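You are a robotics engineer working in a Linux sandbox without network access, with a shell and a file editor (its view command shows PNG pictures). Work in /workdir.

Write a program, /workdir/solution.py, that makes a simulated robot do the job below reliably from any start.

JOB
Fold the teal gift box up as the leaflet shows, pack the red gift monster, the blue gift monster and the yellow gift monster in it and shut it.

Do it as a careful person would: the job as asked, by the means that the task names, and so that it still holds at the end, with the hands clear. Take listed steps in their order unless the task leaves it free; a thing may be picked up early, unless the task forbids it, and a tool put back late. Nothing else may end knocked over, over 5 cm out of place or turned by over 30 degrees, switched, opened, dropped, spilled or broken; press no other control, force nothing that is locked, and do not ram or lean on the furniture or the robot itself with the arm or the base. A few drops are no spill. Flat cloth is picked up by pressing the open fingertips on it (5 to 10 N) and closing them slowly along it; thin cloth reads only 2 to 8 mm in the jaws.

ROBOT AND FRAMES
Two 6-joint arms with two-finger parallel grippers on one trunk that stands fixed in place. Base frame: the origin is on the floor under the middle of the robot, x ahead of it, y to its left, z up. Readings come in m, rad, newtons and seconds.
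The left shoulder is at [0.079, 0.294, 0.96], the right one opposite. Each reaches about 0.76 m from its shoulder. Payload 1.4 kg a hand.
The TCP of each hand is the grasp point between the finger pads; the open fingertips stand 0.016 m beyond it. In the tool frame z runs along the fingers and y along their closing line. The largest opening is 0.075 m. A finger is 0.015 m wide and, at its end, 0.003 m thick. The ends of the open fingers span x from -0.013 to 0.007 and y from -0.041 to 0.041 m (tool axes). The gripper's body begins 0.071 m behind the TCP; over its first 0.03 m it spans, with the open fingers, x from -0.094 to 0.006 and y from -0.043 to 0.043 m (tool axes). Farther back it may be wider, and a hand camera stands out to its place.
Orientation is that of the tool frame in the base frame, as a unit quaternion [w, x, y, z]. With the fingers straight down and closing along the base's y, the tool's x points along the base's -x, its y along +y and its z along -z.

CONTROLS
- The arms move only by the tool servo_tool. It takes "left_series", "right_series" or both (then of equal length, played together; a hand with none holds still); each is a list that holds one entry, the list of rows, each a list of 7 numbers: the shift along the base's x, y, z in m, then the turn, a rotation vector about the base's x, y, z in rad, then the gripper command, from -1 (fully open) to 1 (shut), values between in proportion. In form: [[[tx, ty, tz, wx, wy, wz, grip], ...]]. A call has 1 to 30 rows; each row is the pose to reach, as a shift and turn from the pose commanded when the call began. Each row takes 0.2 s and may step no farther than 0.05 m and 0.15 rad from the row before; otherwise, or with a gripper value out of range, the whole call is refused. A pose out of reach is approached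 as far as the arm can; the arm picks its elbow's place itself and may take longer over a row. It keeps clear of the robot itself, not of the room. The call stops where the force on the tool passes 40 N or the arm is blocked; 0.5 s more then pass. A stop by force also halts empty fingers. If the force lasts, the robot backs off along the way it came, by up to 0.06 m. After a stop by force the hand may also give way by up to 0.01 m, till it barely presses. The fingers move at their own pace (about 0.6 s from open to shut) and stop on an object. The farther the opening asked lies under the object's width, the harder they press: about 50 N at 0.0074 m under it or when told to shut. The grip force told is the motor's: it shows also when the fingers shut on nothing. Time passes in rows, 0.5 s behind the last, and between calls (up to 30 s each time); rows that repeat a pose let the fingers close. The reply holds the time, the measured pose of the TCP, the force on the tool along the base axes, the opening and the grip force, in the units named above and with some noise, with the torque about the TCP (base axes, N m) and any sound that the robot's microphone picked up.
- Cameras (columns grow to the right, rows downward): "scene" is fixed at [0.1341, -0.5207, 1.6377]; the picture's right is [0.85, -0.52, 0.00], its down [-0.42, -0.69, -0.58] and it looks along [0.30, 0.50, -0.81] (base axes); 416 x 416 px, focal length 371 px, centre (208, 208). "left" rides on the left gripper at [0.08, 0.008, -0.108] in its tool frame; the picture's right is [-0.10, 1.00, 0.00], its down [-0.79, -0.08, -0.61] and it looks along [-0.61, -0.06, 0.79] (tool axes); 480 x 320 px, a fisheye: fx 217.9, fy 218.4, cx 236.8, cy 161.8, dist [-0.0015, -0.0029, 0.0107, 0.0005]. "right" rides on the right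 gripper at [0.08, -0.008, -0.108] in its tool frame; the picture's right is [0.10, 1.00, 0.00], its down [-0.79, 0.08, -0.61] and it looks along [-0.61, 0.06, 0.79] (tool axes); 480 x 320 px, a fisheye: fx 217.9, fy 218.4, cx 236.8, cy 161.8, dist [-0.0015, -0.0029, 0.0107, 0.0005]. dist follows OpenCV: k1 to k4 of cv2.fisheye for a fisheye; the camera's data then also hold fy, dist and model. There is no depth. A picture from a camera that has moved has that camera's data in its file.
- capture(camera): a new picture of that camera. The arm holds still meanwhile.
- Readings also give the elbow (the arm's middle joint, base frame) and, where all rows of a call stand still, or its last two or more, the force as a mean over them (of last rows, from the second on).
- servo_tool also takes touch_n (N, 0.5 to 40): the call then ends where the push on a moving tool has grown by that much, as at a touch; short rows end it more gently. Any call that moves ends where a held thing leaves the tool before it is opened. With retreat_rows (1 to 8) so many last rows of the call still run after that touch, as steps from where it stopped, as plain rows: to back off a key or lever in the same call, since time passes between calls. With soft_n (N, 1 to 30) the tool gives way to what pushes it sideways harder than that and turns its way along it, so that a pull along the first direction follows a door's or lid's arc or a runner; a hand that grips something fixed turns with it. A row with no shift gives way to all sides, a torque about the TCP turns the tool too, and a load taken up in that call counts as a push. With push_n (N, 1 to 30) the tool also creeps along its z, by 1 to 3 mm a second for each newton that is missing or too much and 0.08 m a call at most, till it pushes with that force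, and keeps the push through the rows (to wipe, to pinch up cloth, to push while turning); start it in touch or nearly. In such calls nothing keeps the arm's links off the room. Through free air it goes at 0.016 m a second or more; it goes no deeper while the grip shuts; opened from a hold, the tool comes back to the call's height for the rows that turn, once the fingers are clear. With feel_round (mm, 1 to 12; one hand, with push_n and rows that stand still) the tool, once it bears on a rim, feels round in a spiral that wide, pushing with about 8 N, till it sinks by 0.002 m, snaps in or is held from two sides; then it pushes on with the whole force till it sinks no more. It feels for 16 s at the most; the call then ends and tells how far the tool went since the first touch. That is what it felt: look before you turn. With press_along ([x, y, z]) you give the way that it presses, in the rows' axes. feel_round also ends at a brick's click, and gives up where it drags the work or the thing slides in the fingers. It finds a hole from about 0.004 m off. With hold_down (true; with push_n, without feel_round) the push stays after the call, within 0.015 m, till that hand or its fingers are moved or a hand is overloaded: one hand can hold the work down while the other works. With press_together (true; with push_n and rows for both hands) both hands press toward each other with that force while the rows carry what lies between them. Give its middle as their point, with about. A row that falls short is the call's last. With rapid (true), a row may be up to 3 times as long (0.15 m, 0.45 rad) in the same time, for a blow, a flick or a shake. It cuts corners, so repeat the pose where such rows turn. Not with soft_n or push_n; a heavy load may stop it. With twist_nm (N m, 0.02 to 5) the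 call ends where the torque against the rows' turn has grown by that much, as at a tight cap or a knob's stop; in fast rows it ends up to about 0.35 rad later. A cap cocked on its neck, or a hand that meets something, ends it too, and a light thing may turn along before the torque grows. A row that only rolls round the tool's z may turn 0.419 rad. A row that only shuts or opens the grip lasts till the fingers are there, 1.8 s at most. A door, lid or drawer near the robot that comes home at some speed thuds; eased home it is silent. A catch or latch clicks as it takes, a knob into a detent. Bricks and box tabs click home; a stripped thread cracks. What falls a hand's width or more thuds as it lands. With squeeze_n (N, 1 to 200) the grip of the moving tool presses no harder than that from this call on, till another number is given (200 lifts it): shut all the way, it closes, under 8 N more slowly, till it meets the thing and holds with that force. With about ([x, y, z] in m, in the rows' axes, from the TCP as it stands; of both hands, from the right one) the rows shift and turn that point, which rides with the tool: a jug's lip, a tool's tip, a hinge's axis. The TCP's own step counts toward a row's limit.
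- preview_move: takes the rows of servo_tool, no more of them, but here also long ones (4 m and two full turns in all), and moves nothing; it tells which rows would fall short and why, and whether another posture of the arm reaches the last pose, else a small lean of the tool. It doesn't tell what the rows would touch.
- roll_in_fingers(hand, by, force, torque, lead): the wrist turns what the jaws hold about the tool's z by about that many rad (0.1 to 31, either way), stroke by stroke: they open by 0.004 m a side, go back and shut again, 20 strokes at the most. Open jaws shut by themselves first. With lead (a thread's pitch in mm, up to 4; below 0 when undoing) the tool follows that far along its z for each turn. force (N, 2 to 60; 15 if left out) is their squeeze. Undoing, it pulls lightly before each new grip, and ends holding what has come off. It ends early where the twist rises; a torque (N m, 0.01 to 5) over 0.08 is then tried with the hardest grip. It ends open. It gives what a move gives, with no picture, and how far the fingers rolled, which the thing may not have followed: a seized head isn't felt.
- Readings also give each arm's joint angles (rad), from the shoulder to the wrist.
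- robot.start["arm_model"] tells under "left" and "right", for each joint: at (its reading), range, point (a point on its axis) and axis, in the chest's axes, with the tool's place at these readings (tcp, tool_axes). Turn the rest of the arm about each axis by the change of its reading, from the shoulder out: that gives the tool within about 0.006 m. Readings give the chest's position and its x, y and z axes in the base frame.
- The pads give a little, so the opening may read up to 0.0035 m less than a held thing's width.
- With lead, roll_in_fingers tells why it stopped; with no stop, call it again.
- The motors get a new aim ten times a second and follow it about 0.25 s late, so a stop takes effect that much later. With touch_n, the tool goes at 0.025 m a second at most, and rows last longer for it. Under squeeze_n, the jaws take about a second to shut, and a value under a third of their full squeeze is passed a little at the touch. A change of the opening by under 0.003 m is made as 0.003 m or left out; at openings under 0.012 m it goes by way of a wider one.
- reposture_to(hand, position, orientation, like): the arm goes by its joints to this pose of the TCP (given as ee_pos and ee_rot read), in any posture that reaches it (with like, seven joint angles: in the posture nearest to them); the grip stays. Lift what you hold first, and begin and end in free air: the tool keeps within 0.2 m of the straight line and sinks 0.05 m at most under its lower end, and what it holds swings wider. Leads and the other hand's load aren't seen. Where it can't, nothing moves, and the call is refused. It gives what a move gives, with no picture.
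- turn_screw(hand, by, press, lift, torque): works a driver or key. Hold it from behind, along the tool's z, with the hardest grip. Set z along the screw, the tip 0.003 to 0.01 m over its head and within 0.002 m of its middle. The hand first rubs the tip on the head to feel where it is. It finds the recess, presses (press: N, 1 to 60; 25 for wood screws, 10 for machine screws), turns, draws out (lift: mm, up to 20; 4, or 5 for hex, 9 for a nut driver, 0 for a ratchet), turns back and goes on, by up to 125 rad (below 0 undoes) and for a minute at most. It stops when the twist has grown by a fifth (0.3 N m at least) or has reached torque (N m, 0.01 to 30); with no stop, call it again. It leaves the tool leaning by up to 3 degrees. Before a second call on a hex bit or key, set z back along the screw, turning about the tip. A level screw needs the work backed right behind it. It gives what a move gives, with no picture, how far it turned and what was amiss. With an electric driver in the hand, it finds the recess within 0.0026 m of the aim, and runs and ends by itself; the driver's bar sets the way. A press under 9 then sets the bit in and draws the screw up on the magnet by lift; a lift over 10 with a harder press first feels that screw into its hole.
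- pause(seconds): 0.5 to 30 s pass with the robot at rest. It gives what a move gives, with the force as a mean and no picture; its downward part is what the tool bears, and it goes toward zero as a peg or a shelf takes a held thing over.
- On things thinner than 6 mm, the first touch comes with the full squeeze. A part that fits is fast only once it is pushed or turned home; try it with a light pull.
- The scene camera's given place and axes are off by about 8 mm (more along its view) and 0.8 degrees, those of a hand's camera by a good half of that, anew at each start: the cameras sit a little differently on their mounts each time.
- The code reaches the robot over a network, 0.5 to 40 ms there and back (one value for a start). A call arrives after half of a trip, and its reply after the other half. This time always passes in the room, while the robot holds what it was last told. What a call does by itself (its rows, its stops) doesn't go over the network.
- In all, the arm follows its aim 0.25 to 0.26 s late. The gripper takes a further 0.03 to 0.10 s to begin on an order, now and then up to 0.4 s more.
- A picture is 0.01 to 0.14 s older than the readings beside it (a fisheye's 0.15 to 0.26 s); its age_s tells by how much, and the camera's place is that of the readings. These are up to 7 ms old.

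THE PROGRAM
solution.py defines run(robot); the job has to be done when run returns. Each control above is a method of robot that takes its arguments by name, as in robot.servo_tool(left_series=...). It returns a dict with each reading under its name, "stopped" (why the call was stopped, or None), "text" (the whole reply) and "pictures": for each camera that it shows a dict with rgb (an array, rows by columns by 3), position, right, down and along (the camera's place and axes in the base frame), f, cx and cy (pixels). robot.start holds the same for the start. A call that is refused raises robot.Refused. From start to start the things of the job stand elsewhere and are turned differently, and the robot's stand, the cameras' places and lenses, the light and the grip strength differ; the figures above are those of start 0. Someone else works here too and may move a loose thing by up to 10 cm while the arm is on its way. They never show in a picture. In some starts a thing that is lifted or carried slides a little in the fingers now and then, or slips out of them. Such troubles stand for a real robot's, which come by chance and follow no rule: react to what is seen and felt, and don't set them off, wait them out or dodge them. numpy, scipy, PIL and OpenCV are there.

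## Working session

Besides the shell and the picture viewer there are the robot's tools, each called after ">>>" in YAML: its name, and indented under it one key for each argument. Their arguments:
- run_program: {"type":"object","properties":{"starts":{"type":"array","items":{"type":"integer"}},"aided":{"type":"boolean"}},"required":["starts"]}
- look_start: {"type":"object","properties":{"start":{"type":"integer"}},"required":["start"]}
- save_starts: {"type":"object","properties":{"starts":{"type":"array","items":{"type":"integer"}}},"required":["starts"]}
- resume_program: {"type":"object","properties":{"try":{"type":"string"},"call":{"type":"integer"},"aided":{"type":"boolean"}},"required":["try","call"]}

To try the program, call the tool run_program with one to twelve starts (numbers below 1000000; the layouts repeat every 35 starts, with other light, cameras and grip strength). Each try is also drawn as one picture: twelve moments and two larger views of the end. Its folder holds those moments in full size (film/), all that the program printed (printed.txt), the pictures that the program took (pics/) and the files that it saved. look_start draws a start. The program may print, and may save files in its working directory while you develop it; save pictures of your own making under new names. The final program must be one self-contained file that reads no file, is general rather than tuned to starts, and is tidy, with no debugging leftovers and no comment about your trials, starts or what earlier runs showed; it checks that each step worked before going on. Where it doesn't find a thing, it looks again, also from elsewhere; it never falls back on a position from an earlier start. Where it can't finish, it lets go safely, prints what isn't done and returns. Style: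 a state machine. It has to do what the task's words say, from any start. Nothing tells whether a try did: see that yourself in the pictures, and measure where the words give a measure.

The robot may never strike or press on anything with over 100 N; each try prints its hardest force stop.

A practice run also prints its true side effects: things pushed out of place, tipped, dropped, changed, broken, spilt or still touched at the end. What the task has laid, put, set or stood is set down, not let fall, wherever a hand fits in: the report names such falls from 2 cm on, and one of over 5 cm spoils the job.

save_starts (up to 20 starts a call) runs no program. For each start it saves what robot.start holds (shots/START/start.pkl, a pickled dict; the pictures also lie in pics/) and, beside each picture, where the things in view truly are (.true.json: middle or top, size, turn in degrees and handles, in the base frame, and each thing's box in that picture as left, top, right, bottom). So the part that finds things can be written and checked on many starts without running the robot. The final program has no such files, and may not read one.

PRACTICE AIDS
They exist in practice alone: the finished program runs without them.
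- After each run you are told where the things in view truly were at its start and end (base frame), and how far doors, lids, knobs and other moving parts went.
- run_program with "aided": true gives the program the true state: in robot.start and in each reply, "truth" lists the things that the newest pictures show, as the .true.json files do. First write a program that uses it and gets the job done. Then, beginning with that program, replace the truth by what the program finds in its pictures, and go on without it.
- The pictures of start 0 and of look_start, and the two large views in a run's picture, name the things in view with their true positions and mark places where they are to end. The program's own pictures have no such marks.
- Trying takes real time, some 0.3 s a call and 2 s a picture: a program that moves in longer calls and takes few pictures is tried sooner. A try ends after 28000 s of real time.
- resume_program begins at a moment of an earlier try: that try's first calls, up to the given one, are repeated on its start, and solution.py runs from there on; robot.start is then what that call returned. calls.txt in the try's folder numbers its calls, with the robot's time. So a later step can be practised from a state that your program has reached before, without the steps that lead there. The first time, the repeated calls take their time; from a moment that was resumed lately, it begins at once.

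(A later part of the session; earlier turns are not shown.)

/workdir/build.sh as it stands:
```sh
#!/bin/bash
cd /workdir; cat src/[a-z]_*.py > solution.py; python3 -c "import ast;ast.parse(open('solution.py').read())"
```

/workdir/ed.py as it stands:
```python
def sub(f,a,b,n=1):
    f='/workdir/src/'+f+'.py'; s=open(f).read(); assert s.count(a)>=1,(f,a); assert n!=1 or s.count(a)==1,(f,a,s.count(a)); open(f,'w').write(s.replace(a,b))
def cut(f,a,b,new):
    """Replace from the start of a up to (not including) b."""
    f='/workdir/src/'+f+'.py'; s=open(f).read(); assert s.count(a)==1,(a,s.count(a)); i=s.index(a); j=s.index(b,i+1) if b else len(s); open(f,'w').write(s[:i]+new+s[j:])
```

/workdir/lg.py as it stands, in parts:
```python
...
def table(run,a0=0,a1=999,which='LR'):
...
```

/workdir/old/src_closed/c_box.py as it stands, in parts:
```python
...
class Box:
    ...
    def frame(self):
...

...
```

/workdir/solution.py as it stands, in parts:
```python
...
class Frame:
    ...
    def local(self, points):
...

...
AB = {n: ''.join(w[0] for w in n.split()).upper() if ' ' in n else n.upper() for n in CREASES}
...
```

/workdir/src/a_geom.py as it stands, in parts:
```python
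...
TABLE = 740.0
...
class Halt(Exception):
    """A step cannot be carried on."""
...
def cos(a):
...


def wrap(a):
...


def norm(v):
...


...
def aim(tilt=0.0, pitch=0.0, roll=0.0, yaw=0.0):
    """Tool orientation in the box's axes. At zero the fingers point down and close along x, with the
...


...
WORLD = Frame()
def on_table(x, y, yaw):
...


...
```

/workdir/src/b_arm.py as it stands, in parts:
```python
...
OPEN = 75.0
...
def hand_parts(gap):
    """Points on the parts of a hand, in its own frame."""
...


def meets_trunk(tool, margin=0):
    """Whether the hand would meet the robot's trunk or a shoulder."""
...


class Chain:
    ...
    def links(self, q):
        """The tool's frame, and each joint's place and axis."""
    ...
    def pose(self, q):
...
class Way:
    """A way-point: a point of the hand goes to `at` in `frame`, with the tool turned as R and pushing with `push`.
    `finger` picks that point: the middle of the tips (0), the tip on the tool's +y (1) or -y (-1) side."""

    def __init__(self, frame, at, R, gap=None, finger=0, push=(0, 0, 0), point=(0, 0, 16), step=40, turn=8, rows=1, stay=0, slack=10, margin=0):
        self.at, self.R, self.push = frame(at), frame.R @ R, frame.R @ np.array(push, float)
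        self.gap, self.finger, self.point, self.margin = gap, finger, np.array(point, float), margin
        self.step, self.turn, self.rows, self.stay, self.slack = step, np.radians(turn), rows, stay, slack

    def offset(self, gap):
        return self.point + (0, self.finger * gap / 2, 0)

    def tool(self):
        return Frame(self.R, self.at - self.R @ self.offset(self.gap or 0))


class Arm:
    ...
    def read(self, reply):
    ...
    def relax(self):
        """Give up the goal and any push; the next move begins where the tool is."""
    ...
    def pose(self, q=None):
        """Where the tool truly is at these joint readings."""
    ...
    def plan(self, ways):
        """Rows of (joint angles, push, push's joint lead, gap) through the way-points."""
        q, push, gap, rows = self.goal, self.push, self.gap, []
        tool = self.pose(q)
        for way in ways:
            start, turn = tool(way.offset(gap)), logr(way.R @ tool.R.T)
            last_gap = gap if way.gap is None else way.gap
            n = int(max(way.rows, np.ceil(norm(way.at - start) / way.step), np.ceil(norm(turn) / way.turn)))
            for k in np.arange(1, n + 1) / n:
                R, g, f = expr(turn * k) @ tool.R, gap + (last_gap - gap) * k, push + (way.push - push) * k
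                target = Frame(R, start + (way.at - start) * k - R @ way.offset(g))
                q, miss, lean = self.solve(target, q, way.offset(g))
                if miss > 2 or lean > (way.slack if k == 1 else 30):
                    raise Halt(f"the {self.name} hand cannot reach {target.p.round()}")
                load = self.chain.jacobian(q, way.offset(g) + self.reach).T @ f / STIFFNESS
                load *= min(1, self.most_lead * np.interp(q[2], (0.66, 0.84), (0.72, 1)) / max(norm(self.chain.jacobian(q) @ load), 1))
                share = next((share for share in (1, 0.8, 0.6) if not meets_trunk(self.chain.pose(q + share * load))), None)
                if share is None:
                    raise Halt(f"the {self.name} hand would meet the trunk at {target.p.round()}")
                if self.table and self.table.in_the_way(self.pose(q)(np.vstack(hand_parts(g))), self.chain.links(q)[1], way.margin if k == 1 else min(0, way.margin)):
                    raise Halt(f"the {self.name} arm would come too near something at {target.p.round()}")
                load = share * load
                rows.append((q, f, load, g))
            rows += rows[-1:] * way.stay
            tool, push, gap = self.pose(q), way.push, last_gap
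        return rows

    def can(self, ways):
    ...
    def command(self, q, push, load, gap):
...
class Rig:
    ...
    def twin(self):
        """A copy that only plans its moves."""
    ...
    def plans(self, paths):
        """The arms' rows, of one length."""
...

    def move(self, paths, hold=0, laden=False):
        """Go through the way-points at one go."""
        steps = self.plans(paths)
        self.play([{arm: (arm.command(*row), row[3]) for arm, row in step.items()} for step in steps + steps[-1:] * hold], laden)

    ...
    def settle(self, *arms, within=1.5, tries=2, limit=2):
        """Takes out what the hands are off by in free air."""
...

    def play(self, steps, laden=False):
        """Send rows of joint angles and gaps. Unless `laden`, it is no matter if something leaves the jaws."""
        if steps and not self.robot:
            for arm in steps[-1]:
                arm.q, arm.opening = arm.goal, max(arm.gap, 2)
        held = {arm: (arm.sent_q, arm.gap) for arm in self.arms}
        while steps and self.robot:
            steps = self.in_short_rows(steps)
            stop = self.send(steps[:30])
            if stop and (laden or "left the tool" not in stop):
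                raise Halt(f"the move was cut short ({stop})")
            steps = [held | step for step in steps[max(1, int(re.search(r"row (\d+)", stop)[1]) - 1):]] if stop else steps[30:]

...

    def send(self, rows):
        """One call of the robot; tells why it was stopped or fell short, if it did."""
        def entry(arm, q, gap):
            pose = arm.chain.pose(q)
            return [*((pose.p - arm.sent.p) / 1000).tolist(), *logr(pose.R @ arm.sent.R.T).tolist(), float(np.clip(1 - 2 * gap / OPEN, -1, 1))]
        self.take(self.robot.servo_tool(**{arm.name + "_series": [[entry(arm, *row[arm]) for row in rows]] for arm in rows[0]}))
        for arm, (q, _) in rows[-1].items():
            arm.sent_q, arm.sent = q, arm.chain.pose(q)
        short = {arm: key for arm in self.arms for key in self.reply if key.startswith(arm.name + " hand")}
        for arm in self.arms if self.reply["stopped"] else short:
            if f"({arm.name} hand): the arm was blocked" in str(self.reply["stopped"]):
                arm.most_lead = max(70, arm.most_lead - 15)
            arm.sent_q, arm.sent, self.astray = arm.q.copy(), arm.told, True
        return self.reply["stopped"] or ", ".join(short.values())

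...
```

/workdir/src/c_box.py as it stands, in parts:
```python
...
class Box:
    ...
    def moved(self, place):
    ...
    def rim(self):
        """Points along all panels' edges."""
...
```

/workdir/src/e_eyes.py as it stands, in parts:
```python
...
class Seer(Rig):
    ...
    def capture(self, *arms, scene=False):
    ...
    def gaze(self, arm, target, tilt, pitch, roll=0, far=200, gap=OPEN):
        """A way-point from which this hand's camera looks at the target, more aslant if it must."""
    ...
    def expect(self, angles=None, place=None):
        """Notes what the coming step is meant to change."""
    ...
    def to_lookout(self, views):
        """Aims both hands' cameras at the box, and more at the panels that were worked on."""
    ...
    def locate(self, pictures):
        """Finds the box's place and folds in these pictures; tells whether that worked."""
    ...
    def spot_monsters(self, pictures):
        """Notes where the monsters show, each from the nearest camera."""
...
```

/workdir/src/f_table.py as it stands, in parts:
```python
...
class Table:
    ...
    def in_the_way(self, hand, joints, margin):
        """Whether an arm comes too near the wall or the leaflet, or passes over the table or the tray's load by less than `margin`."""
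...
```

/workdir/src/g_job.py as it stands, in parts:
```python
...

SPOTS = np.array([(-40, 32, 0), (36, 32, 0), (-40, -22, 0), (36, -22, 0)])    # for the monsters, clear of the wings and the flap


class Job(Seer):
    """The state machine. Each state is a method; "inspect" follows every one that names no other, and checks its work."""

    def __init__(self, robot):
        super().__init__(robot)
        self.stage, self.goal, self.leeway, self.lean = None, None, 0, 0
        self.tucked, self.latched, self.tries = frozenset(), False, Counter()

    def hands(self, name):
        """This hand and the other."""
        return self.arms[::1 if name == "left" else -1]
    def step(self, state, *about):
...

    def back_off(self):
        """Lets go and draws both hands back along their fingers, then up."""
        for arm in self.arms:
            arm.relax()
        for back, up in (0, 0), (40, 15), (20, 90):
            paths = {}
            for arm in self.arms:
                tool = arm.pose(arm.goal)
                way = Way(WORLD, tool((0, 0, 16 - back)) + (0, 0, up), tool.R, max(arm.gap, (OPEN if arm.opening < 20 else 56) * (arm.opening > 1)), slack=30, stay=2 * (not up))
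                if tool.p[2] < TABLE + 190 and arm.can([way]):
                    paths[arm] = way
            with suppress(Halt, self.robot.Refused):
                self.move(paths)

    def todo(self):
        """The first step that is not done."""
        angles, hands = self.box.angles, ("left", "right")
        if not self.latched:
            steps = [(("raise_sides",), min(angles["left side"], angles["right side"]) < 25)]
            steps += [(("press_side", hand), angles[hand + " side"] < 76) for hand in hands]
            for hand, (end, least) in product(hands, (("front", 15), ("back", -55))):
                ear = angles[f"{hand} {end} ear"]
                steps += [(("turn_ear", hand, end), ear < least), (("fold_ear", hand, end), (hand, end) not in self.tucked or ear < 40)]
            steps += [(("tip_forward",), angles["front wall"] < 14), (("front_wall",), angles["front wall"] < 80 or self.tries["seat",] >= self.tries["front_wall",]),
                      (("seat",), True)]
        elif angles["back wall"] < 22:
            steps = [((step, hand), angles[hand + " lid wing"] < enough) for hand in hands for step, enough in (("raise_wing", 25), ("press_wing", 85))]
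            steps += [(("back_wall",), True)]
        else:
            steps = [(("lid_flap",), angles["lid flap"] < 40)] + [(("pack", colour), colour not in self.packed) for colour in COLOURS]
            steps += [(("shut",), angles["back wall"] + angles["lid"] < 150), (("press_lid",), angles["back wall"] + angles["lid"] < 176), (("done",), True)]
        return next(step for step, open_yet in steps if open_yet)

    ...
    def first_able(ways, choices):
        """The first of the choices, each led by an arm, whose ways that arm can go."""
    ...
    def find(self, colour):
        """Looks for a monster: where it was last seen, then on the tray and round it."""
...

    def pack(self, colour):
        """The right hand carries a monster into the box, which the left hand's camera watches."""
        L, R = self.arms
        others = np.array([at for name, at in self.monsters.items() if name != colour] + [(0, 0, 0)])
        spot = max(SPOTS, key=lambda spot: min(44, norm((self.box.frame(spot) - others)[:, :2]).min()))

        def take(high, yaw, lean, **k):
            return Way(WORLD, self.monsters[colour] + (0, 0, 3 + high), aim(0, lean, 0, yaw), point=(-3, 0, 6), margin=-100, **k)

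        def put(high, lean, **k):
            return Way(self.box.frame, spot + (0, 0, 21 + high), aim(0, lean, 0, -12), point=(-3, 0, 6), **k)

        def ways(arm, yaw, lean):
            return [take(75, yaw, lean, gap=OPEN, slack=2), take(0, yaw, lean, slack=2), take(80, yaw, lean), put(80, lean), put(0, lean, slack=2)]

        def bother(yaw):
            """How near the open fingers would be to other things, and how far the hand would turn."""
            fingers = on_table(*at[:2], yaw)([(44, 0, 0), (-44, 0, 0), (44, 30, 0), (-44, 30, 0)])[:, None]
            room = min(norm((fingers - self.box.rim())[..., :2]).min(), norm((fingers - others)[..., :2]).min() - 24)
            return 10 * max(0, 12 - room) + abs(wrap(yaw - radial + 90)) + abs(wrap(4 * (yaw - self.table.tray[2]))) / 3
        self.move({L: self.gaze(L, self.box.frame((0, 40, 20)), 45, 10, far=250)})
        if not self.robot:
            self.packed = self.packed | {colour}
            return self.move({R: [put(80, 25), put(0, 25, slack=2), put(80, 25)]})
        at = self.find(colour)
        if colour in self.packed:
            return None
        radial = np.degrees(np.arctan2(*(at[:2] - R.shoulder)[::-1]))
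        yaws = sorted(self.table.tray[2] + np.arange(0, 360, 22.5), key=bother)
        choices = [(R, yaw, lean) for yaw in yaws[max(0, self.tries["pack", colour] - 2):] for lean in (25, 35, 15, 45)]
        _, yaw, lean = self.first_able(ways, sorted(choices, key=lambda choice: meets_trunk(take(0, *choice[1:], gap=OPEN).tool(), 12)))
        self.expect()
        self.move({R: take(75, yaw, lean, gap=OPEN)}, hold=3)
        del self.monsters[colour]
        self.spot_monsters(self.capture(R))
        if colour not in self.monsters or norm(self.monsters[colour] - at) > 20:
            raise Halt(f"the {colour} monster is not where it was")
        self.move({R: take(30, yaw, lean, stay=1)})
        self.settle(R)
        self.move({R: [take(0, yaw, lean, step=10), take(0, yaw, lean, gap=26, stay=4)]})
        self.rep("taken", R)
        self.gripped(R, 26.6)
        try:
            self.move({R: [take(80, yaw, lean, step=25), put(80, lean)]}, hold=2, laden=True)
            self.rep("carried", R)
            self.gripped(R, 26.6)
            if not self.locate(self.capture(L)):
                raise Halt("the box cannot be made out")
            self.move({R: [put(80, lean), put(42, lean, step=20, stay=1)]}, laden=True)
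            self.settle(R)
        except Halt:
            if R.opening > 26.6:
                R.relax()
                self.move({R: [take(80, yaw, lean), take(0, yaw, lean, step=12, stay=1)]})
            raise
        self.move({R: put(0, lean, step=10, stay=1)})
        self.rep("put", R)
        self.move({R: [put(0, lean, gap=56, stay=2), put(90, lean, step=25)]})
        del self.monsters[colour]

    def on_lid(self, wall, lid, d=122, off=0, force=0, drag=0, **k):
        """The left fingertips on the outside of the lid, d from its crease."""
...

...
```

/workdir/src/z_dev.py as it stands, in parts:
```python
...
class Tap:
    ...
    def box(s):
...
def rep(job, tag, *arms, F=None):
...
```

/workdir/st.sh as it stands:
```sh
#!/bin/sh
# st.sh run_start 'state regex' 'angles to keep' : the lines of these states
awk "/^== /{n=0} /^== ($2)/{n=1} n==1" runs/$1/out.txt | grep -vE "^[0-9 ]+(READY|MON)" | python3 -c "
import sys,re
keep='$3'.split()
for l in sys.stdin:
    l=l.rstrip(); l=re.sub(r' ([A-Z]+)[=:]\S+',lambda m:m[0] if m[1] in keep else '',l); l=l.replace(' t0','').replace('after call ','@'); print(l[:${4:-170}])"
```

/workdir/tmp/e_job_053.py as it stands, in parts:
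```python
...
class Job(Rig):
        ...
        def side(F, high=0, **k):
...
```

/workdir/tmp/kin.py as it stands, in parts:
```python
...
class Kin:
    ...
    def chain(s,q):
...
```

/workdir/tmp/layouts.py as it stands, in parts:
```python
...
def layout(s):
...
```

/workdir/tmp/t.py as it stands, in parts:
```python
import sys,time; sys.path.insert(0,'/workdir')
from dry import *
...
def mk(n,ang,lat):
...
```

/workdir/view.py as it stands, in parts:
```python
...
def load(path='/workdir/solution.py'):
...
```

```bash
cd /workdir; cat > tmp/e1.py <<'E'
import sys; sys.path.insert(0,'/workdir')
from ed import *
sub('b_arm','''    def move(self, paths, hold=0, laden=False):
        """Go through the way-points at one go."""
        steps = self.plans(paths)
        self.play([{arm: (arm.command(*row), row[3]) for arm, row in step.items()} for step in steps + steps[-1:] * hold], laden)''',
'''    def move(self, paths, hold=0, laden=False, **options):
        """Go through the way-points at one go."""
        steps = self.plans(paths)
        self.play([{arm: (arm.command(*row), row[3]) for arm, row in step.items()} for step in steps + steps[-1:] * hold], laden, **options)''')
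sub('b_arm','def play(self, steps, laden=False):','def play(self, steps, laden=False, **options):')
sub('b_arm','stop = self.send(steps[:30])','stop = self.send(steps[:30], options)')
sub('b_arm','def send(self, rows):','def send(self, rows, options):')
sub('b_arm','for row in rows]] for arm in rows[0]}))','for row in rows]] for arm in rows[0]}, **options))')
sub('b_arm','''                share = next((share for share in (1, 0.8, 0.6) if not meets_trunk(self.chain.pose(q + share * load))), None)
''','''                share = next((share for share in (1, 0.8, 0.6) if way.escape or not meets_trunk(self.chain.pose(q + share * load))), None)
''')
sub('b_arm','''                if self.table and self.table.in_the_way(self.pose(q)(np.vstack(hand_parts(g))), self.chain.links(q)[1], way.margin if k == 1 else min(0, way.margin)):
''','''                hand, margin = self.pose(q)(np.vstack(hand_parts(g))), way.margin if k == 1 else min(0, way.margin)
                if self.table and not way.escape and self.table.in_the_way(hand, self.chain.links(q)[1], margin):
''')
sub('b_arm','slack=10, margin=0):','slack=10, margin=0, escape=False):')
sub('b_arm','''the tip on the tool's +y (1) or -y (-1) side."""''','''the tip on the tool's +y (1) or -y (-1) side.
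    An `escape` may begin too near other things."""''')
sub('b_arm','self.gap, self.finger, self.point, self.margin = gap, finger, np.array(point, float), margin','self.gap, self.finger, self.point, self.margin, self.escape = gap, finger, np.array(point, float), margin, escape')
cut('g_job','    def back_off(self):','    def todo(self):','''    def back_off(self):
        """Lets go and draws both hands back along their fingers, then up."""
        for arm in self.arms:
            arm.relax()
        for back, up in (0, 0), (40, 15), (20, 90):
            paths = {}
            for arm in self.arms:
                tool, gap = arm.pose(arm.goal), max(arm.gap, (OPEN if arm.opening < 20 else 56) * (arm.opening > 1))
                ways = [Way(WORLD, tool((0, 0, 16 - k * back)) + (0, 0, up), tool.R, gap, slack=30, stay=2 * (not up), escape=not k or not up) for k in (1, 0)]
                if tool.p[2] < TABLE + 190:
                    paths[arm] = next((way for way in ways if arm.can([way])), [])
            with suppress(Halt, self.robot.Refused):
                self.move(paths, **({"squeeze_n": FULL_SQUEEZE} if up else {}))

''')
sub('g_job','''

class Job(Seer):''','''
LIGHT_SQUEEZE, FULL_SQUEEZE = 10, 200


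class Job(Seer):''')
sub('g_job','''the wings and the flap

LIGHT''','''the wings and the flap
LIGHT''')
cut('g_job','    def pack(self, colour):','    def on_lid(','''    def pack(self, colour):
        """The right hand carries a monster into the box, which the left hand's camera watches."""
        L, R = self.arms
        others = np.array([at for name, at in self.monsters.items() if name != colour] + [(0, 0, 0)])
        spot = max(SPOTS, key=lambda spot: min(44, norm((self.box.frame(spot) - others)[:, :2]).min()))

        def take(high, yaw, lean, **k):
            return Way(WORLD, at + (0, 0, 3 + high), aim(0, lean, 0, yaw), point=(-3, 0, 6), margin=-100, **k)

        def put(high, lean, **k):
            return Way(self.box.frame, spot + (0, 0, 21 + high), aim(0, max(lean, 15), 0, -12), point=(-3, 0, 6), **k)

        def ways(arm, yaw, lean):
            return [take(75, yaw, lean, gap=OPEN, slack=2), take(0, yaw, lean, slack=2), take(80, yaw, lean), put(80, lean), put(0, lean, slack=2)]

        def bother(yaw, lean):
            """How near the open fingers would be to other things, and how far the hand would turn and lean."""
            fingers = on_table(*at[:2], yaw)([(44, 0, 0), (-44, 0, 0), (44, 30, 0), (-44, 30, 0)])[:, None]
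            room = min(norm((fingers - self.box.rim())[..., :2]).min(), norm((fingers - others)[..., :2]).min() - 24)
            askew = abs(wrap(4 * (yaw - self.table.tray[2]))) / 3 + 20 * abs(cos(yaw - self.table.tray[2]))
            return 10 * max(0, 12 - room) + abs(wrap(yaw - radial + 90)) + askew + abs(lean - 27) + 300 * meets_trunk(take(0, yaw, lean, gap=OPEN).tool(), 12)

        def holding():
            return 8 < R.opening < 52
        self.move({L: self.gaze(L, self.box.frame((0, 40, 20)), 45, 10, far=250)})
        if not self.robot:
            self.packed = self.packed | {colour}
            return self.move({R: [put(80, 25), put(0, 25, slack=2), put(80, 25)]})
        at = self.find(colour)
        if colour in self.packed:
            return None
        radial = np.degrees(np.arctan2(*(at[:2] - R.shoulder)[::-1]))
        grips = sorted(product(self.table.tray[2] + np.arange(0, 360, 22.5), (25, 35, 15, 45, 5, -10, -25)), key=lambda grip: bother(*grip))
        _, yaw, lean = self.first_able(ways, ((R, *grip) for grip in grips[3 * max(0, self.tries["pack", colour] - 2):]))
        self.expect()
        self.move({R: take(75, yaw, lean, gap=OPEN)}, hold=3)
        del self.monsters[colour]
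        self.spot_monsters(self.capture(R))
        if colour not in self.monsters or norm(self.monsters[colour] - at) > 20:
            raise Halt(f"the {colour} monster is not where it was")
        at = self.monsters.pop(colour)
        self.move({R: take(30, yaw, lean, stay=1)})
        self.settle(R)
        self.move({R: [take(0, yaw, lean, step=10), take(0, yaw, lean, gap=0, stay=6)]}, squeeze_n=LIGHT_SQUEEZE)
        self.rep(f"taken {yaw - self.table.tray[2]:.0f} {lean}", R)
        try:
            self.move({R: [take(80, yaw, lean, step=25), put(80, lean)] * holding()}, hold=2)
            self.rep("carried", R)
            if not holding():
                raise Halt(f"the {colour} monster is not in the hand")
            if not self.locate(self.capture(L)):
                raise Halt("the box cannot be made out")
            self.move({R: [put(80, lean), put(42, lean, step=20, stay=1)]})
            self.settle(R)
        except Halt:
            if holding():
                R.relax()
                self.move({R: [take(80, yaw, lean, escape=True), take(0, yaw, lean, step=12, stay=1, escape=True)]})
            raise
        self.move({R: [put(0, lean, step=10, stay=1)]})
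        self.rep("put", R)
        self.move({R: put(0, lean, gap=56, stay=4)})
        self.rep("open", R)
        self.move({R: put(90, lean, step=25)}, squeeze_n=FULL_SQUEEZE)

''')
E
python3 tmp/e1.py && sh build.sh && cat > tmp/pk.py <<'E'
"""which grip would be chosen for each monster of each layout, and on a grid"""
import sys,time; sys.path.insert(0,'/workdir')
from t import *
class Got(Exception): pass
def grip(j,at,others):
    j=j.twin(); j.robot=type('R',(),{'Refused':Exception})(); j.monsters={c:o for c,o in zip(('blue','yellow'),others)}; j.packed=set()
    j.find=lambda c: at
    j.move=lambda *a,**k: None
    def fa(ways,ch):
        r=S.Job.first_able(ways,ch); raise Got(r[1:])
    j.first_able=fa
    try: j.pack('red')
    except Got as g: y,l=g.args[0]; return f'{S.wrap(y-j.table.tray[2]):.0f}/{l}'
    except S.Halt as e: return 'NONE'
for n in range(35):
    j=mk(n,W9|{'back wall':30,'lid flap':60},True); j.box=j.hoped=j.box.moved((410,55,-5)); j.to_lookout(j.LOOKOUTS[0]); M=layout(n)['M']; t=time.time()
    print(n,*[f"{m[:2].round().astype(int).tolist()} {grip(j,m,np.delete(M,i,0))}" for i,m in enumerate(M)],f'{time.time()-t:.0f}s',flush=True)
E
cd tmp; python3 pk.py; ls ../runs/086_start46/ck_26* ../runs/086_start46/ck_27* ../runs/086_start43/ck_30* ../runs/086_start66/ck_30* ../runs/086_start37/ck_36*
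```

```text
0 [586, -62] 90/25 [510, -91] 90/25 [436, -120] 90/25 0s
1 [279, -218] -90/-10 [345, -170] -90/25 [409, -123] -90/25 0s
2 [224, -223] -90/-10 [300, -194] -90/5 [374, -164] -90/25 0s
3 [462, -144] 0/25 [520, -200] 0/25 [579, -254] -90/25 0s
4 [477, -219] 90/25 [409, -175] 90/25 [342, -132] -180/25 0s
5 [516, -106] 90/25 [436, -93] 90/25 [357, -80] 90/25 0s
6 [544, -208] 90/25 [468, -180] 90/25 [393, -152] 90/25 0s
7 [514, -96] 0/25 [509, -177] 0/25 [505, -257] 0/25 0s
8 [550, -143] 90/25 [471, -126] 90/25 [393, -109] 90/25 0s
9 [296, -203] -180/5 [261, -129] -180/-10 [226, -57] -180/-10 0s
10 [399, -228] -90/25 [479, -210] -90/25 [556, -192] -90/25 0s
11 [472, -268] -180/25 [436, -195] -180/25 [400, -124] -180/25 0s
12 [576, -101] 90/25 [495, -111] 90/25 [416, -121] 90/25 0s
13 [573, -158] 0/25 [593, -237] 0/25 [613, -314] 0/25 0s
14 [485, -117] 90/25 [406, -136] 90/25 [329, -155] 90/15 0s
15 [328, -256] -90/25 [403, -227] -90/25 [478, -198] -90/25 0s
16 [262, -147] 0/25 [341, -168] -90/25 [418, -189] -90/25 0s
17 [471, -133] -90/25 [540, -176] -90/25 [608, -218] -90/25 0s
18 [424, -103] -90/25 [487, -52] -112/25 [549, -2] -90/25 0s
19 [583, -51] 90/25 [506, -77] 90/25 [431, -103] 90/25 0s
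20 [466, -161] -90/25 [542, -190] -90/25 [617, -217] -90/25 0s
21 [494, -134] 90/25 [417, -109] 90/25 [341, -84] -180/25 0s
22 [281, -116] 0/15 [347, -163] 0/25 [413, -209] -90/25 0s
23 [392, -147] -90/25 [473, -145] -90/25 [553, -143] -90/25 0s
24 [379, -163] 0/25 [424, -230] 0/25 [469, -296] 0/25 0s
25 [435, -256] -180/25 [411, -178] -180/25 [387, -102] -180/25 0s
26 [319, -275] -180/15 [283, -203] -180/-10 [246, -132] -180/-10 0s
27 [555, -149] 90/25 [481, -115] 90/25 [408, -82] -180/25 0s
28 [470, -30] 68/25 [443, -106] 90/25 [417, -182] 90/25 0s
29 [503, -131] 0/25 [489, -211] 0/25 [476, -290] 0/25 0s
30 [582, -205] 90/25 [501, -210] 90/25 [421, -215] 90/25 0s
31 [649, -56] 90/45 [596, -118] 90/25 [544, -178] 90/25 0s
32 [258, -1] 90/25 [281, -79] 90/25 [304, -156] 0/5 0s
33 [342, -112] 0/25 [363, -190] 0/25 [385, -267] 0/25 0s
34 [562, -183] 90/25 [486, -210] 90/25 [411, -238] 90/25 0s
../runs/086_start37/ck_360_590.10.pkl
../runs/086_start37/ck_363_592.00.pkl
../runs/086_start37/ck_366_596.10.pkl
../runs/086_start37/ck_369_599.70.pkl
../runs/086_start43/ck_302_491.00.pkl
../runs/086_start43/ck_305_493.00.pkl
../runs/086_start46/ck_260_411.30.pkl
../runs/086_start46/ck_263_414.10.pkl
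../runs/086_start46/ck_269_430.10.pkl
../runs/086_start46/ck_272_432.00.pkl
../runs/086_start66/ck_300_493.70.pkl
```

>>> resume_program:
  try: "086_start46"
  call: 272
  aided: true

```text
start 46: the program ran to its end; ended at 546 s after 77 calls; force stops 0; side effects: none; picture: runs/087_start46/film.png
truly, at the start (base frame, m): teal gift box middle [0.39, 0.139, 0.741], turned -80.0 degrees; gift monster middle [0.472, -0.268, 0.76], turned 26.0 degrees; teal gift box inside top [0.392, 0.139, 0.743], turned -80.0 degrees; gift monster middle [0.436, -0.195, 0.759], turned 26.0 degrees; gift monster middle [0.4, -0.124, 0.76], turned 26.0 degrees; gift tray middle [0.436, -0.196, 0.745], turned 26.0 degrees; teal gift box wall top middle [0.266, 0.116, 0.741], turned to -0.0 degrees (shut 90.0, open 0.0); teal gift box inner wall middle [0.239, 0.111, 0.741], turned to -0.0 degrees (shut 90.0, open 0.0); teal gift box front wall middle [0.293, 0.121, 0.741], turned to -0.0 degrees (shut 90.0, open 0.0); teal gift box right front ear middle [0.312, 0.009, 0.741], turned to -0.0 degrees (shut 90.0, open 0.0); teal gift box left front ear middle [0.272, 0.233, 0.741], turned to -0.0 degrees (shut 90.0, open 0.0); teal gift box right side middle [0.411, 0.027, 0.741], turned to 0.0 degrees (shut 90.0, open 0.0); teal gift box left side middle [0.37, 0.251, 0.741], turned to 0.0 degrees (shut 90.0, open 0.0); teal gift box back wall middle [0.487, 0.157, 0.741], turned to -0.0 degrees (shut 90.0, open 0.0); teal gift box right back ear middle [0.507, 0.045, 0.741], turned to 0.0 degrees (shut 90.0, open 0.0); teal gift box left back ear middle [0.467, 0.268, 0.741], turned to 0.0 degrees (shut 90.0, open 0.0)
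truly, at the end (base frame, m): teal gift box middle [0.422, 0.066, 0.741], turned -10.0 degrees; teal gift box wall top middle [0.409, -0.004, 0.791], turned to 84.8 degrees (shut 90.0, open 0.0); teal gift box front wall middle [0.409, -0.007, 0.766], turned to 89.4 degrees (shut 90.0, open 0.0); teal gift box inner wall middle [0.41, 0.0, 0.767], turned to 94.3 degrees (shut 90.0, open 0.0); teal gift box left back ear middle [0.374, 0.147, 0.766], turned to 89.7 degrees (shut 90.0, open 0.0); teal gift box back wall middle [0.436, 0.14, 0.766], turned to 87.6 degrees (shut 90.0, open 0.0); teal gift box lid middle [0.423, 0.073, 0.787], turned to 95.1 degrees (shut 90.0, open 0.0); teal gift box left lid wing middle [0.342, 0.086, 0.769], turned to 95.6 degrees (shut 90.0, open 0.0); teal gift box left side middle [0.334, 0.082, 0.766], turned to 89.7 degrees (shut 90.0, open 0.0); gift tray middle [0.436, -0.196, 0.745], turned 26.0 degrees; teal gift box right side middle [0.509, 0.05, 0.766], turned to 91.5 degrees (shut 90.0, open 0.0)
truly, parts that move: teal gift box wall top turns from 90 (shut) to 0 (open) degrees: -0 at the start, -0 to 97.6 on the way, 84.8 at the end; teal gift box inner wall turns from 90 (shut) to 0 (open) degrees: -0 at the start, -0 to 109.7 on the way, 94.3 at the end; teal gift box front wall turns from 90 (shut) to 0 (open) degrees: -0 at the start, -0 to 90.7 on the way, 89.4 at the end; teal gift box right front ear turns from 90 (shut) to 0 (open) degrees: -0 at the start, -75.5 to 172 on the way, 89.6 at the end; teal gift box left front ear turns from 90 (shut) to 0 (open) degrees: -0 at the start, -78.8 to 172 on the way, 89.6 at the end; teal gift box right side turns from 90 (shut) to 0 (open) degrees: 0 at the start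, -0.1 to 160.1 on the way, 91.5 at the end; teal gift box left side turns from 90 (shut) to 0 (open) degrees: 0 at the start, -2.9 to 161.2 on the way, 89.7 at the end; teal gift box back wall turns from 90 (shut) to 0 (open) degrees: -0 at the start, -2.1 to 90.5 on the way, 87.6 at the end
```

```bash
cd /workdir; grep -E "^==|taken|carried|put|open|MON|HALT|ODD" runs/087_start46/out.txt | sed -E 's/\| box.*//' | cut -c1-170; ./st.sh 086_start53 "front_wall" "FW WT IW LFE RFE LS RS" 190 | sed -E 's/box \[[^]]*\] //' | head -50
```

```text
== pack red after call 272 t=432.1
275 MON b[39, -268] y[-5, -204] r[78, -329] [] | [89, -321, 20] [44, -253, 19] [-2, -188, 20]
277 MON b[34, -270] y[-8, -208] r[76, -332] [] | [89, -321, 20] [44, -253, 19] [-2, -188, 20]
280 taken 0 25: R tip(75 -332 10) err(-2 -1 -3) F(-1 -0 3) g33.0 
281 carried: R tip(-40 30 85) err(-0 -3 -6) F(-1 -2 5) g29.8 
286 put: R tip(-43 32 16) err(-3 -2 6) F(1 1 -1) g29.8 
287 open: R tip(-40 31 17) err(-1 -2 7) F(0 1 -2) g55.8 
291 MON b[46, -257] y[2, -195] r[-44, 33] ['red'] | [-43, 33, 19] [51, -258, 19] [4, -194, 20]
== pack blue after call 291 t=461.6
294 MON y[1, -204] r[-42, 20] b[44, -266] ['red'] | [-43, 33, 19] [51, -258, 19] [4, -194, 20]
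296 MON y[-1, -208] r[-44, 23] b[41, -268] ['red'] | [-43, 33, 19] [51, -258, 19] [4, -194, 20]
300 taken 0 25: R tip(39 -269 10) err(-3 -1 -3) F(-0 -0 2) g33.7 
301 carried: R tip(37 33 83) err(1 -1 -8) F(-1 -1 2) g30.8 
306 put: R tip(31 31 14) err(-5 -2 3) F(1 2 -3) g30.8 
307 open: R tip(33 33 9) err(-3 -0 -1) F(0 1 -1) g55.6 
311 MON y[3, -194] r[-41, 28] b[35, 38] ['blue', 'red'] | [-43, 33, 19] [33, 41, 18] [4, -194, 20]
== pack yellow after call 311 t=490.4
314 MON r[-44, 25] b[32, 33] y[0, -198] ['blue', 'red'] | [-43, 33, 19] [33, 41, 18] [4, -194, 20]
316 MON r[-44, 21] b[32, 33] y[-1, -203] ['blue', 'red'] | [-43, 33, 19] [33, 41, 18] [4, -194, 20]
320 taken 0 25: R tip(-5 -205 9) err(-5 -3 -4) F(-1 -0 3) g33.8 
321 carried: R tip(-41 -23 87) err(-1 -2 -3) F(-0 -1 2) g29.6 
326 put: R tip(-43 -21 10) err(-4 -0 -1) F(-0 0 1) g29.6 
327 open: R tip(-43 -19 10) err(-3 2 -1) F(-0 -0 1) g55.4 
331 MON r[-46, 36] b[35, 37] y[-38, -14] ['blue', 'red', 'yellow'] | [-43, 36, 19] [33, 40, 18] [-39, -10, 19]
== shut after call 331 t=518.6
349 MON r[-45, 39] b[36, 42] y[-37, -11] ['blue', 'red', 'yellow'] | [-42, 36, 19] [34, 39, 18] [-40, -12, 19]
== END ('done',) after call 349 t=546.2 real=264 cpu=3 box [422  66 741] -10 t0 FW=89 WT=85 IW=94 BW=88 LID=95 LF=84 LS=90 LFE=90 LBE=90 LLW=96 RS=92? RFE=90 RBE=90? RLW=
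== front_wall @234 t=368.4
238 ready: L tip(-30 -142 19) err(-5 -2 -3) F(0 0 2) g75.0 R tip(11 28 2) err(-1 -6 -1) F(-1 1 -14) g0.0 | -67 FW=18 LS=81 LFE=92 RS=84 RFE=92
239 first: L tip(-24 -42 83) err(1 1 -0) F(-0 3 1) g45.3 | -67 FW=91 WT=6 IW=5 LS=81 LFE=92 RS=84 RFE=93
240 second: L tip(-32 -170 50) err(-7 -2 -1) F(1 0 0) g0.0 | -67 FW=40 LS=81 LFE=92 RS=84 RFE=93
241 upright: L tip(-23 -86 90) err(2 2 -2) F(-0 3 1) g40.3 | -67 FW=91 WT=7 IW=6 LS=81 LFE=92 RS=84 RFE=94
242 up: L tip(-23 -72 69) err(2 3 -1) F(-0 2 -2) g75.0 | -67 FW=93 WT=56 IW=13 LS=81 LFE=109 RS=84 RFE=125
243 level: L tip(-24 -71 58) err(1 -0 12) F(1 0 -16) g74.5 | -67 FW=92 WT=58 IW=32 LS=84 LFE=111 RS=84 RFE=117
244 over: L tip(-24 -59 52) err(1 13 28) F(4 -1 -29) g45.1 | -67 FW=92 WT=59 IW=36 LS=86 LFE=111 RS=86 RFE=117
   ODD 245 stopped in row 3 (left hand): the force on the tool passed its limit at 47 N (the readings are from after the stop); the commanded pose is now the mea
   HALT 245 the move was cut short (stopped in row 3 (left hand): the force on the tool passed its limit at 47 N (the readings are from after the stop); the commanded pose is now the measure
253 LOOK [ 17.6 -18.4  -2.6] 82411 97 FW:56/52 WT:18/30 | -69 FW=52 WT=30 IW=30 LS=82 LFE=93 RS=85 RFE=93
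== front_wall @262 t=418.0
266 ready: L tip(-27 -108 61) err(-2 -2 -1) F(0 -0 1) g75.0 R tip(13 30 3) err(1 -5 -0) F(-1 1 -14) g0.0 | -71 FW=51 WT=30 IW=30 LS=82 LFE=93 RS=85 RFE=93
267 first: L tip(-20 -31 85) err(5 11 2) F(-0 1 1) g45.1 | -71 FW=77 WT=33 IW=31 LS=82 LFE=93 RS=85 RFE=93
268 second: L tip(-31 -171 51) err(-6 -3 -1) F(1 0 -1) g0.0 | -71 FW=40 WT=22 IW=22 LS=82 LFE=93 RS=85 RFE=93
269 upright: L tip(-19 -73 95) err(6 14 3) F(-0 1 -0) g39.8 | -71 FW=52 WT=30 IW=30 LS=82 LFE=93 RS=85 RFE=93
270 up: L tip(-25 -66 66) err(-0 9 -4) F(0 0 1) g72.9 | -71 FW=52 WT=30 IW=30 LS=82 LFE=93 RS=85 RFE=93
271 level: L tip(-35 -83 36) err(-9 -12 -10) F(0 0 2) g72.9 | -71 FW=52 WT=30 IW=30 LS=82 LFE=93 RS=85 RFE=93
272 over: L tip(-36 -90 15) err(-11 -16 -8) F(1 0 0) g44.9 | -71 FW=43 WT=32 IW=32 LS=81 LFE=78 RS=85 RFE=93
273 pinched 3: L tip(-33 -93 22) err(-6 -21 17) F(3 3 -20) g22.3 | -70 FW=49 WT=46 IW=-5 LS=73 LFE=73 RS=85 RFE=93
   ODD 274 stopped in row 5 (left hand): the force on the tool passed its limit at 44 N (the readings are from after the stop); the commanded pose is now the mea
   HALT 274 the move was cut short (stopped in row 5 (left hand): the force on the tool passed its limit at 44 N (the readings are from after the stop); the commanded pose is now the measure
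282 LOOK [ 20.9 -15.1  -2.9] 87704 111 LS:83/73 LFE:95/74 RFE:98/93 | -70 FW=48 WT=30 IW=16 LS=73 LFE=74 RS=85 RFE=93
== front_wall @292 t=472.4
296 ready: L tip(-30 -117 53) err(-4 -3 -2) F(0 0 2) g75.0 R tip(12 29 2) err(0 -6 -1) F(-1 1 -13) g0.0 | -61 FW=47 WT=30 IW=16 LS=82 LFE=84 RS=84 RFE=93
297 first: L tip(-21 -34 84) err(4 9 1) F(-0 1 1) g44.9 | -61 FW=85 WT=34 IW=18 LS=80 LFE=88 RS=84 RFE=93
298 second: L tip(-32 -169 50) err(-7 -0 -2) F(1 -0 1) g0.0 | -61 FW=40 WT=22 IW=9 LS=80 LFE=89 RS=84 RFE=93
299 upright: L tip(-22 -78 92) err(3 9 -0) F(-0 1 1) g39.6 | -61 FW=79 WT=34 IW=19 LS=80 LFE=89 RS=84 RFE=93
300 up: L tip(-26 -70 65) err(-1 5 -5) F(-0 1 1) g75.0 | -61 FW=52 WT=31 IW=17 LS=80 LFE=89 RS=84 RFE=93
301 level: L tip(-38 -79 34) err(-12 -8 -11) F(0 -0 2) g75.0 | -61 FW=50 WT=30 IW=16 LS=80 LFE=89 RS=84 RFE=93
   ODD 302 {'left hand out of reach, approached as far as the arm can': 'row 5 (row 5: the arm would meet the other arm; short by 0.014 m and 0.035 rad)'}
   HALT 302 the move was cut short (left hand out of reach, approached as far as the arm can)
   ODD 303 {'right hand out of reach, approached as far as the arm can': 'row 1 (row 1: the arm would meet the other arm; short by 0.036 m and 0.087 rad)'}
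310 LOOK [ 16.7 -13.9  -2.8] 95791 307 WT:14/30 IW:35/16 LS:85/80 LFE:95/89 RFE:99/92 | -63 FW=51 WT=30 IW=16 LS=80 LFE=89 RS=84 RFE=92
== front_wall @319 t=521.3
```

```bash
cd /workdir; cat > tmp/fs.py <<'E'
import glob,re,sys
def ang(l,k):
    m=re.search(r' '+k+r'=(-?\d+)',l); return m[1] if m else '-'
for d in sorted(glob.glob('/workdir/runs/'+(sys.argv[1] if len(sys.argv)>1 else '08[0-9]')+'_*')):
    try: txt=open(d+'/out.txt').read()
    except: continue
    blks=txt.split('\n== ')
    k=[i for i,b in enumerate(blks) if b.startswith('front_wall')]
    if not k: continue
    hist=' '.join(f"{b[0]}{ang(l,'LS')}/{ang(l,'RS')}" for b in blks[:k[0]] if b.startswith(('press_side right','fold_ear','tip')) for l in [[x for x in b.split('\n') if ' LOOK ' in x][-1]] )
    L={re.match(r' *\d+ (\w+)',l)[1]:l for l in blks[k[0]].split('\n') if re.match(r' *\d+ \w+',l)}
    f=lambda t,ks: '/'.join(ang(L.get(t,''),x) for x in ks.split())
    e=lambda t: (re.search(r'err\(([^)]*)\)',L.get(t,'err()'))[1]).replace(' ',',')
    print(d[-11:],hist,'| up',f('up','FW WT LFE RFE'),e('up'),'lev',f('level','FW WT LFE RFE LS RS'),e('level'),'over',f('over','FW WT IW'),e('over'))
E
python3 tmp/fs.py
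```

```text
081_start22 p85/87 f86/87 f85/85 f85/87 f85/88 t86/88 | up 91/65/97/98 1,2,-4 lev 91/98/93/93/91/90 1,-4,-5 over 91/98/49 -1,3,-5
081_start29 p91/85 f91/85 f91/85 f91/85 f91/85 t91/85 | up 91/60/99/97 1,2,-3 lev 91/82/98/97/91/89 1,-1,0 over 88/94/60 -1,-2,-7
/081_start4 p84/86 f85/86 f86/86 f86/86 f86/87 t86/87 | up 91/61/97/98 2,2,-2 lev 91/98/94/94/91/91 1,-3,-4 over 91/98/47 -1,1,-3
/081_start7 p86/83 f87/83 f87/83 f87/84 f87/84 t87/84 | up 91/57/102/97 2,2,-2 lev 91/76/97/98/88/88 3,-1,1 over 88/81/75 1,-4,-8
/082_start1 p85/85 f85/85 f86/85 f86/85 f86/86 t85/86 | up 91/56/101/103 2,3,-1 lev 91/74/100/100/88/88 1,0,1 over 88/97/45 3,5,-0
082_start12 p85/87 f86/87 f86/86 f86/87 f86/88 t86/88 | up 91/57/94/94 2,2,-1 lev 91/97/94/94/90/90 2,-3,-4 over 90/98/52 2,4,-4
082_start22 p88/87 f89/87 f87/87 f87/87 f87/88 t87/88 | up 91/59/93/92 2,4,-2 lev 91/98/93/92/90/90 1,-0,-4 over 90/98/53 1,7,-5
/084_start0 p90/87 f90/84 f91/84 f88/84 f88/87 f86/88 t90/87 | up -/-/-/-  lev -/-/-/-/-/-  over -/-/- 
/084_start3 p87/85 f87/83 f87/83 f88/83 f87/86 f87/86 t87/86 | up 91/60/97/96 2,1,-1 lev 91/98/94/94/91/91 3,-6,-2 over 90/98/58 3,3,-5
/084_start7 p87/81 f87/81 f88/81 f88/82 f88/82 t87/82 | up 91/56/109/99 3,2,-0 lev 91/65/95/94/87/86 3,-5,-3 over 89/94/64 1,0,-7
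/084_start9 p85/85 f86/85 f86/85 f84/85 f84/83 f84/86 t84/86 | up 91/55/100/106 3,6,2 lev 90/97/94/94/91/91 3,0,-3 over 90/98/50 5,7,-2
/085_start0 p87/84 f88/84 f88/84 f88/85 f88/85 t87/85 | up -/-/-/-  lev -/-/-/-/-/-  over -/-/- 
085_start14 p87/83 f88/83 f88/83 f88/83 f88/84 t88/84 | up 91/59/105/98 2,3,-2 lev 91/76/94/94/88/88 1,-3,-5 over 89/96/56 2,4,-3
085_start26 p88/89 f89/86 f89/84 f88/86 f88/90 t88/90 | up 91/56/93/93 2,3,0 lev 91/97/93/93/90/90 3,1,-1 over 90/98/47 4,7,0
/085_start7 p87/86 f87/86 f88/85 f88/86 f88/87 t87/86 | up 91/58/93/93 2,2,-1 lev 91/98/94/94/91/91 2,-3,-4 over 90/98/55 2,4,-6
086_start37 p83/84 f91/84 f92/84 f84/85 f81/85 t81/85 | up 92/53/105/121 1,3,3 lev 92/47/105/113/83/84 1,1,11 over 92/43/57 2,15,27
086_start40 p87/87 f89/84 f89/84 f90/87 f90/86 t90/86 | up 91/57/92/93 1,2,-0 lev 91/98/92/94/90/91 1,-3,-4 over 90/97/54 2,3,-3
086_start43 p88/87 f87/87 f88/87 f88/88 f88/88 t89/88 | up 91/57/94/94 3,1,-1 lev 91/98/93/94/90/91 3,-3,-4 over 90/98/52 3,6,-2
086_start46 p88/89 f89/86 f89/84 f87/87 f87/90 t86/89 | up 91/58/95/96 1,4,-2 lev 91/97/94/94/90/90 1,0,-3 over 90/98/50 2,8,-2
086_start53 p82/84 f81/84 f82/84 f82/84 f80/85 f80/85 f82/85 t81/84 | up 93/56/109/125 2,3,-1 lev 92/58/111/117/84/84 1,-0,12 over 92/59/36 1,13,28
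086_start66 p86/88 f86/87 f87/87 f87/88 f87/88 t87/88 | up 91/57/93/94 -0,2,-2 lev 91/98/94/94/91/91 1,-2,-2 over 90/98/56 -0,4,-4
```

```bash
cd /workdir; python3 - <<'E'
import pickle,numpy as np,sys
import solution as S
for run,ns in (('086_start53',(241,242,243,244)),('086_start37',None)):
    log={e['n']:e for e in pickle.load(open(f'runs/{run}/log.pkl','rb'))}
    if ns is None:
        import re
        t=open(f'runs/{run}/out.txt').read(); n0=int(re.search(r'(\d+) upright',t)[1]); ns=range(n0,n0+4)
    for n in ns:
        T=log[n]['truth']; b=T['']; B=S.on_table(b['centre'][0]*1000,b['centre'][1]*1000,b['yaw'])
        print(n,'tilt',b['tilt'],round(b['centre'][2]*1000),*[f"{S.AB[k]}={T[k]['now']:.0f}{'' if T[k]['n']==n else '?'}{B.local(np.array(T[k]['centre'])*1000).round().astype(int).tolist()}" for k in ('front wall','wall top','inner wall','left front ear','right front ear','left side','right side')])
print(T['right front ear'])
E
sed -n 1,12p tmp/at.py; ls runs/086_start53/film | head -20; grep -n "242\|243\|244" runs/086_start53/calls.txt | head -5
```

```text
241 tilt 0 741 FW=91[1, -74, 26] WT=7[1, -73, 54] IW=6[1, -67, 81] LFE=92[-63, -70, 30] RFE=94[63, -68, 29] LS=81[-93, -1, 26] RS=84[91, 0, 26]
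242 tilt 0 741 FW=93[0, -73, 26] WT=56[-1, -68, 52] IW=13[-1, -42, 61] LFE=109[-66, -61, 30] RFE=125[67, -54, 29] LS=81[-93, 0, 26] RS=84[91, 0, 26]
243 tilt 0 741 FW=92[0, -73, 26] WT=58[0, -69, 52] IW=32[-1, -42, 53] LFE=111[-65, -60, 29] RFE=117[65, -58, 29] LS=84[-92, 0, 26] RS=84[91, -1, 26]
244 tilt 0 741 FW=92[-1, -74, 26] WT=59[0, -69, 52] IW=36[-1, -42, 51] LFE=111[-63, -60, 28] RFE=117[65, -58, 28] LS=86[-91, 1, 26] RS=86[90, 0, 26]
223 tilt 0 741 FW=91[1, -74, 26] WT=8[0, -73, 54] IW=6[1, -67, 81] LFE=93[-63, -70, 30] RFE=96[62, -68, 29] LS=81[-93, 0, 26] RS=85[92, -1, 26]
224 tilt 0 741 FW=92[0, -73, 26] WT=53[0, -69, 52] IW=14[0, -43, 63] LFE=105[-65, -63, 30] RFE=121[67, -56, 28] LS=81[-93, 0, 26] RS=84[92, -1, 26]
225 tilt 0 741 FW=92[0, -73, 26] WT=47[0, -70, 53] IW=46[0, -43, 53] LFE=105[-64, -63, 29] RFE=113[64, -60, 29] LS=83[-92, 1, 26] RS=84[92, -1, 26]
226 tilt 0 741 FW=92[0, -74, 26] WT=43[0, -70, 53] IW=57[0, -44, 50] LFE=104[-63, -64, 29] RFE=111[63, -60, 28] LS=84[-92, 1, 26] RS=86[91, -1, 26]
{'name': 'teal gift box right front ear', 'centre': [0.354, 0.043, 0.768], 'handles': [[0.359, 0.065, 0.765]], 'moves': 'turns', 'axis': [-0.01, 0.08, -1.0], 'pivot': [0.347, 0.014, 0.767], 'now': 110.6, 'shut_open': [90.0, 0.0], 'n': 226}
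"""at.py run:n,n,.. cx cy cz scale az:el ... : hands and true box (in the tracker's gauge)"""
import sys,pickle,glob,numpy as np,cv2
sys.path.insert(0,'/workdir'); from view import *
start=pickle.load(open('/workdir/shots/0/start.pkl','rb'))
rows=[]; c=tuple(map(float,sys.argv[2:5])); sc=float(sys.argv[5]); views=[tuple(map(float,v.split(':'))) for v in sys.argv[6:]]
def tb(t): return S.Box(t['']['centre'][0]*1000,t['']['centre'][1]*1000,t['']['yaw'],{n:t[n]['now'] for n in S.CREASES if n in t})
for spec in sys.argv[1].split('+'):
    run,ns=spec.split(':'); d=glob.glob(f'/workdir/runs/{run}')[0]; log={e['n']:e for e in pickle.load(open(d+'/log.pkl','rb'))}; looks=pickle.load(open(d+'/looks.pkl','rb'))
    for n in map(int,ns.split(',')):
        e=log[n]; lk=[l for l in looks if l['n']<=n][-1]
        G=S.on_table(*lk['box'][0])@tb(log[lk['n']]['truth']).frame.inverse(); T=tb(e['truth']); F=G@T.frame
        box=S.Box(*F.p[:2],np.degrees(np.arctan2(F.R[1,0],F.R[0,0])),T.angles); hands=[]
00_0s.png
01_13s.png
02_46s.png
03_78s.png
04_103s.png
05_132s.png
06_180s.png
07_225s.png
08_281s.png
09_354s.png
10_441s.png
11_521s.png
153:153 243.5 s servo_tool
154:154 243.5 s capture
155:155 243.5 s capture
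242:242 389.1 s servo_tool
243:243 390.4 s servo_tool
```

```bash
cd /workdir; python3 - <<'E'
import pickle,numpy as np,sys
for run,a,b in (('086_start37',128,208),('086_start46',80,156)):
    log=pickle.load(open(f'runs/{run}/log.pkl','rb')); tag=None; out=''
    for e in log:
        if a<=e['n']<=b and e['call']=='servo_tool':
            if e['tag']!=tag and e['tag']!='inspect': tag=e['tag']; out+=f"\n{e['n']} {tag}: "
            T=e['truth']; f=lambda k: f"{T[k]['now']:.0f}"+('' if T[k]['n']==e['n'] else '?')
            out+=f"{f('left side')}/{f('right side')} "
    print(run,out)
E
```

```text
086_start37 83/84 
131 turn_ear left front: 83/84 85/84 82/84 82/84 82/84 82/84 
141 drag: 82/84 82/84 86/84 86/84 86/84 86/84 
150 fold_ear left front: 86/84 86/84 84/84 88/84 82/84 91/84 91/84 91/84 
162 fold_ear left back: 91/84 91/84 88/84 82/84 74/84 92/84 92/84 92/84 
174 turn_ear right front: 92/84 87/84 86/83 86/83 86/83 86/83 
184 fold_ear right front: 86/83 86/83 85/84 85/88 84/80 84/85 84/85 84/85 
196 fold_ear right back: 84/85 83/85 83/84 82/82 81/68 81/85 81/85 81/85 
208 tip_forward: 81/85? 
086_start46 
80 press_side right: 88/89 88/89 
84 turn_ear left front: 88/89 92/88 82/87 82/86 82/86 82/86 
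94 fold_ear left front: 82/86 82/86 82/86 89/86 81/86 89/86 89/86 89/86 
106 fold_ear left back: 89/86 89/85 89/85 89/85 87/84 82/84 76/84 89/84 89/84 89/84 
120 turn_ear right front: 89/84 88/85 87/84 87/84 87/84 87/84 
130 fold_ear right front: 87/84 87/84 87/84 87/84 87/88 87/92 87/80 87/87 87/87 87/87 
144 fold_ear right back: 87/87 87/87 87/87 87/90 87/87 87/68 87/90 87/90 87/90 
```

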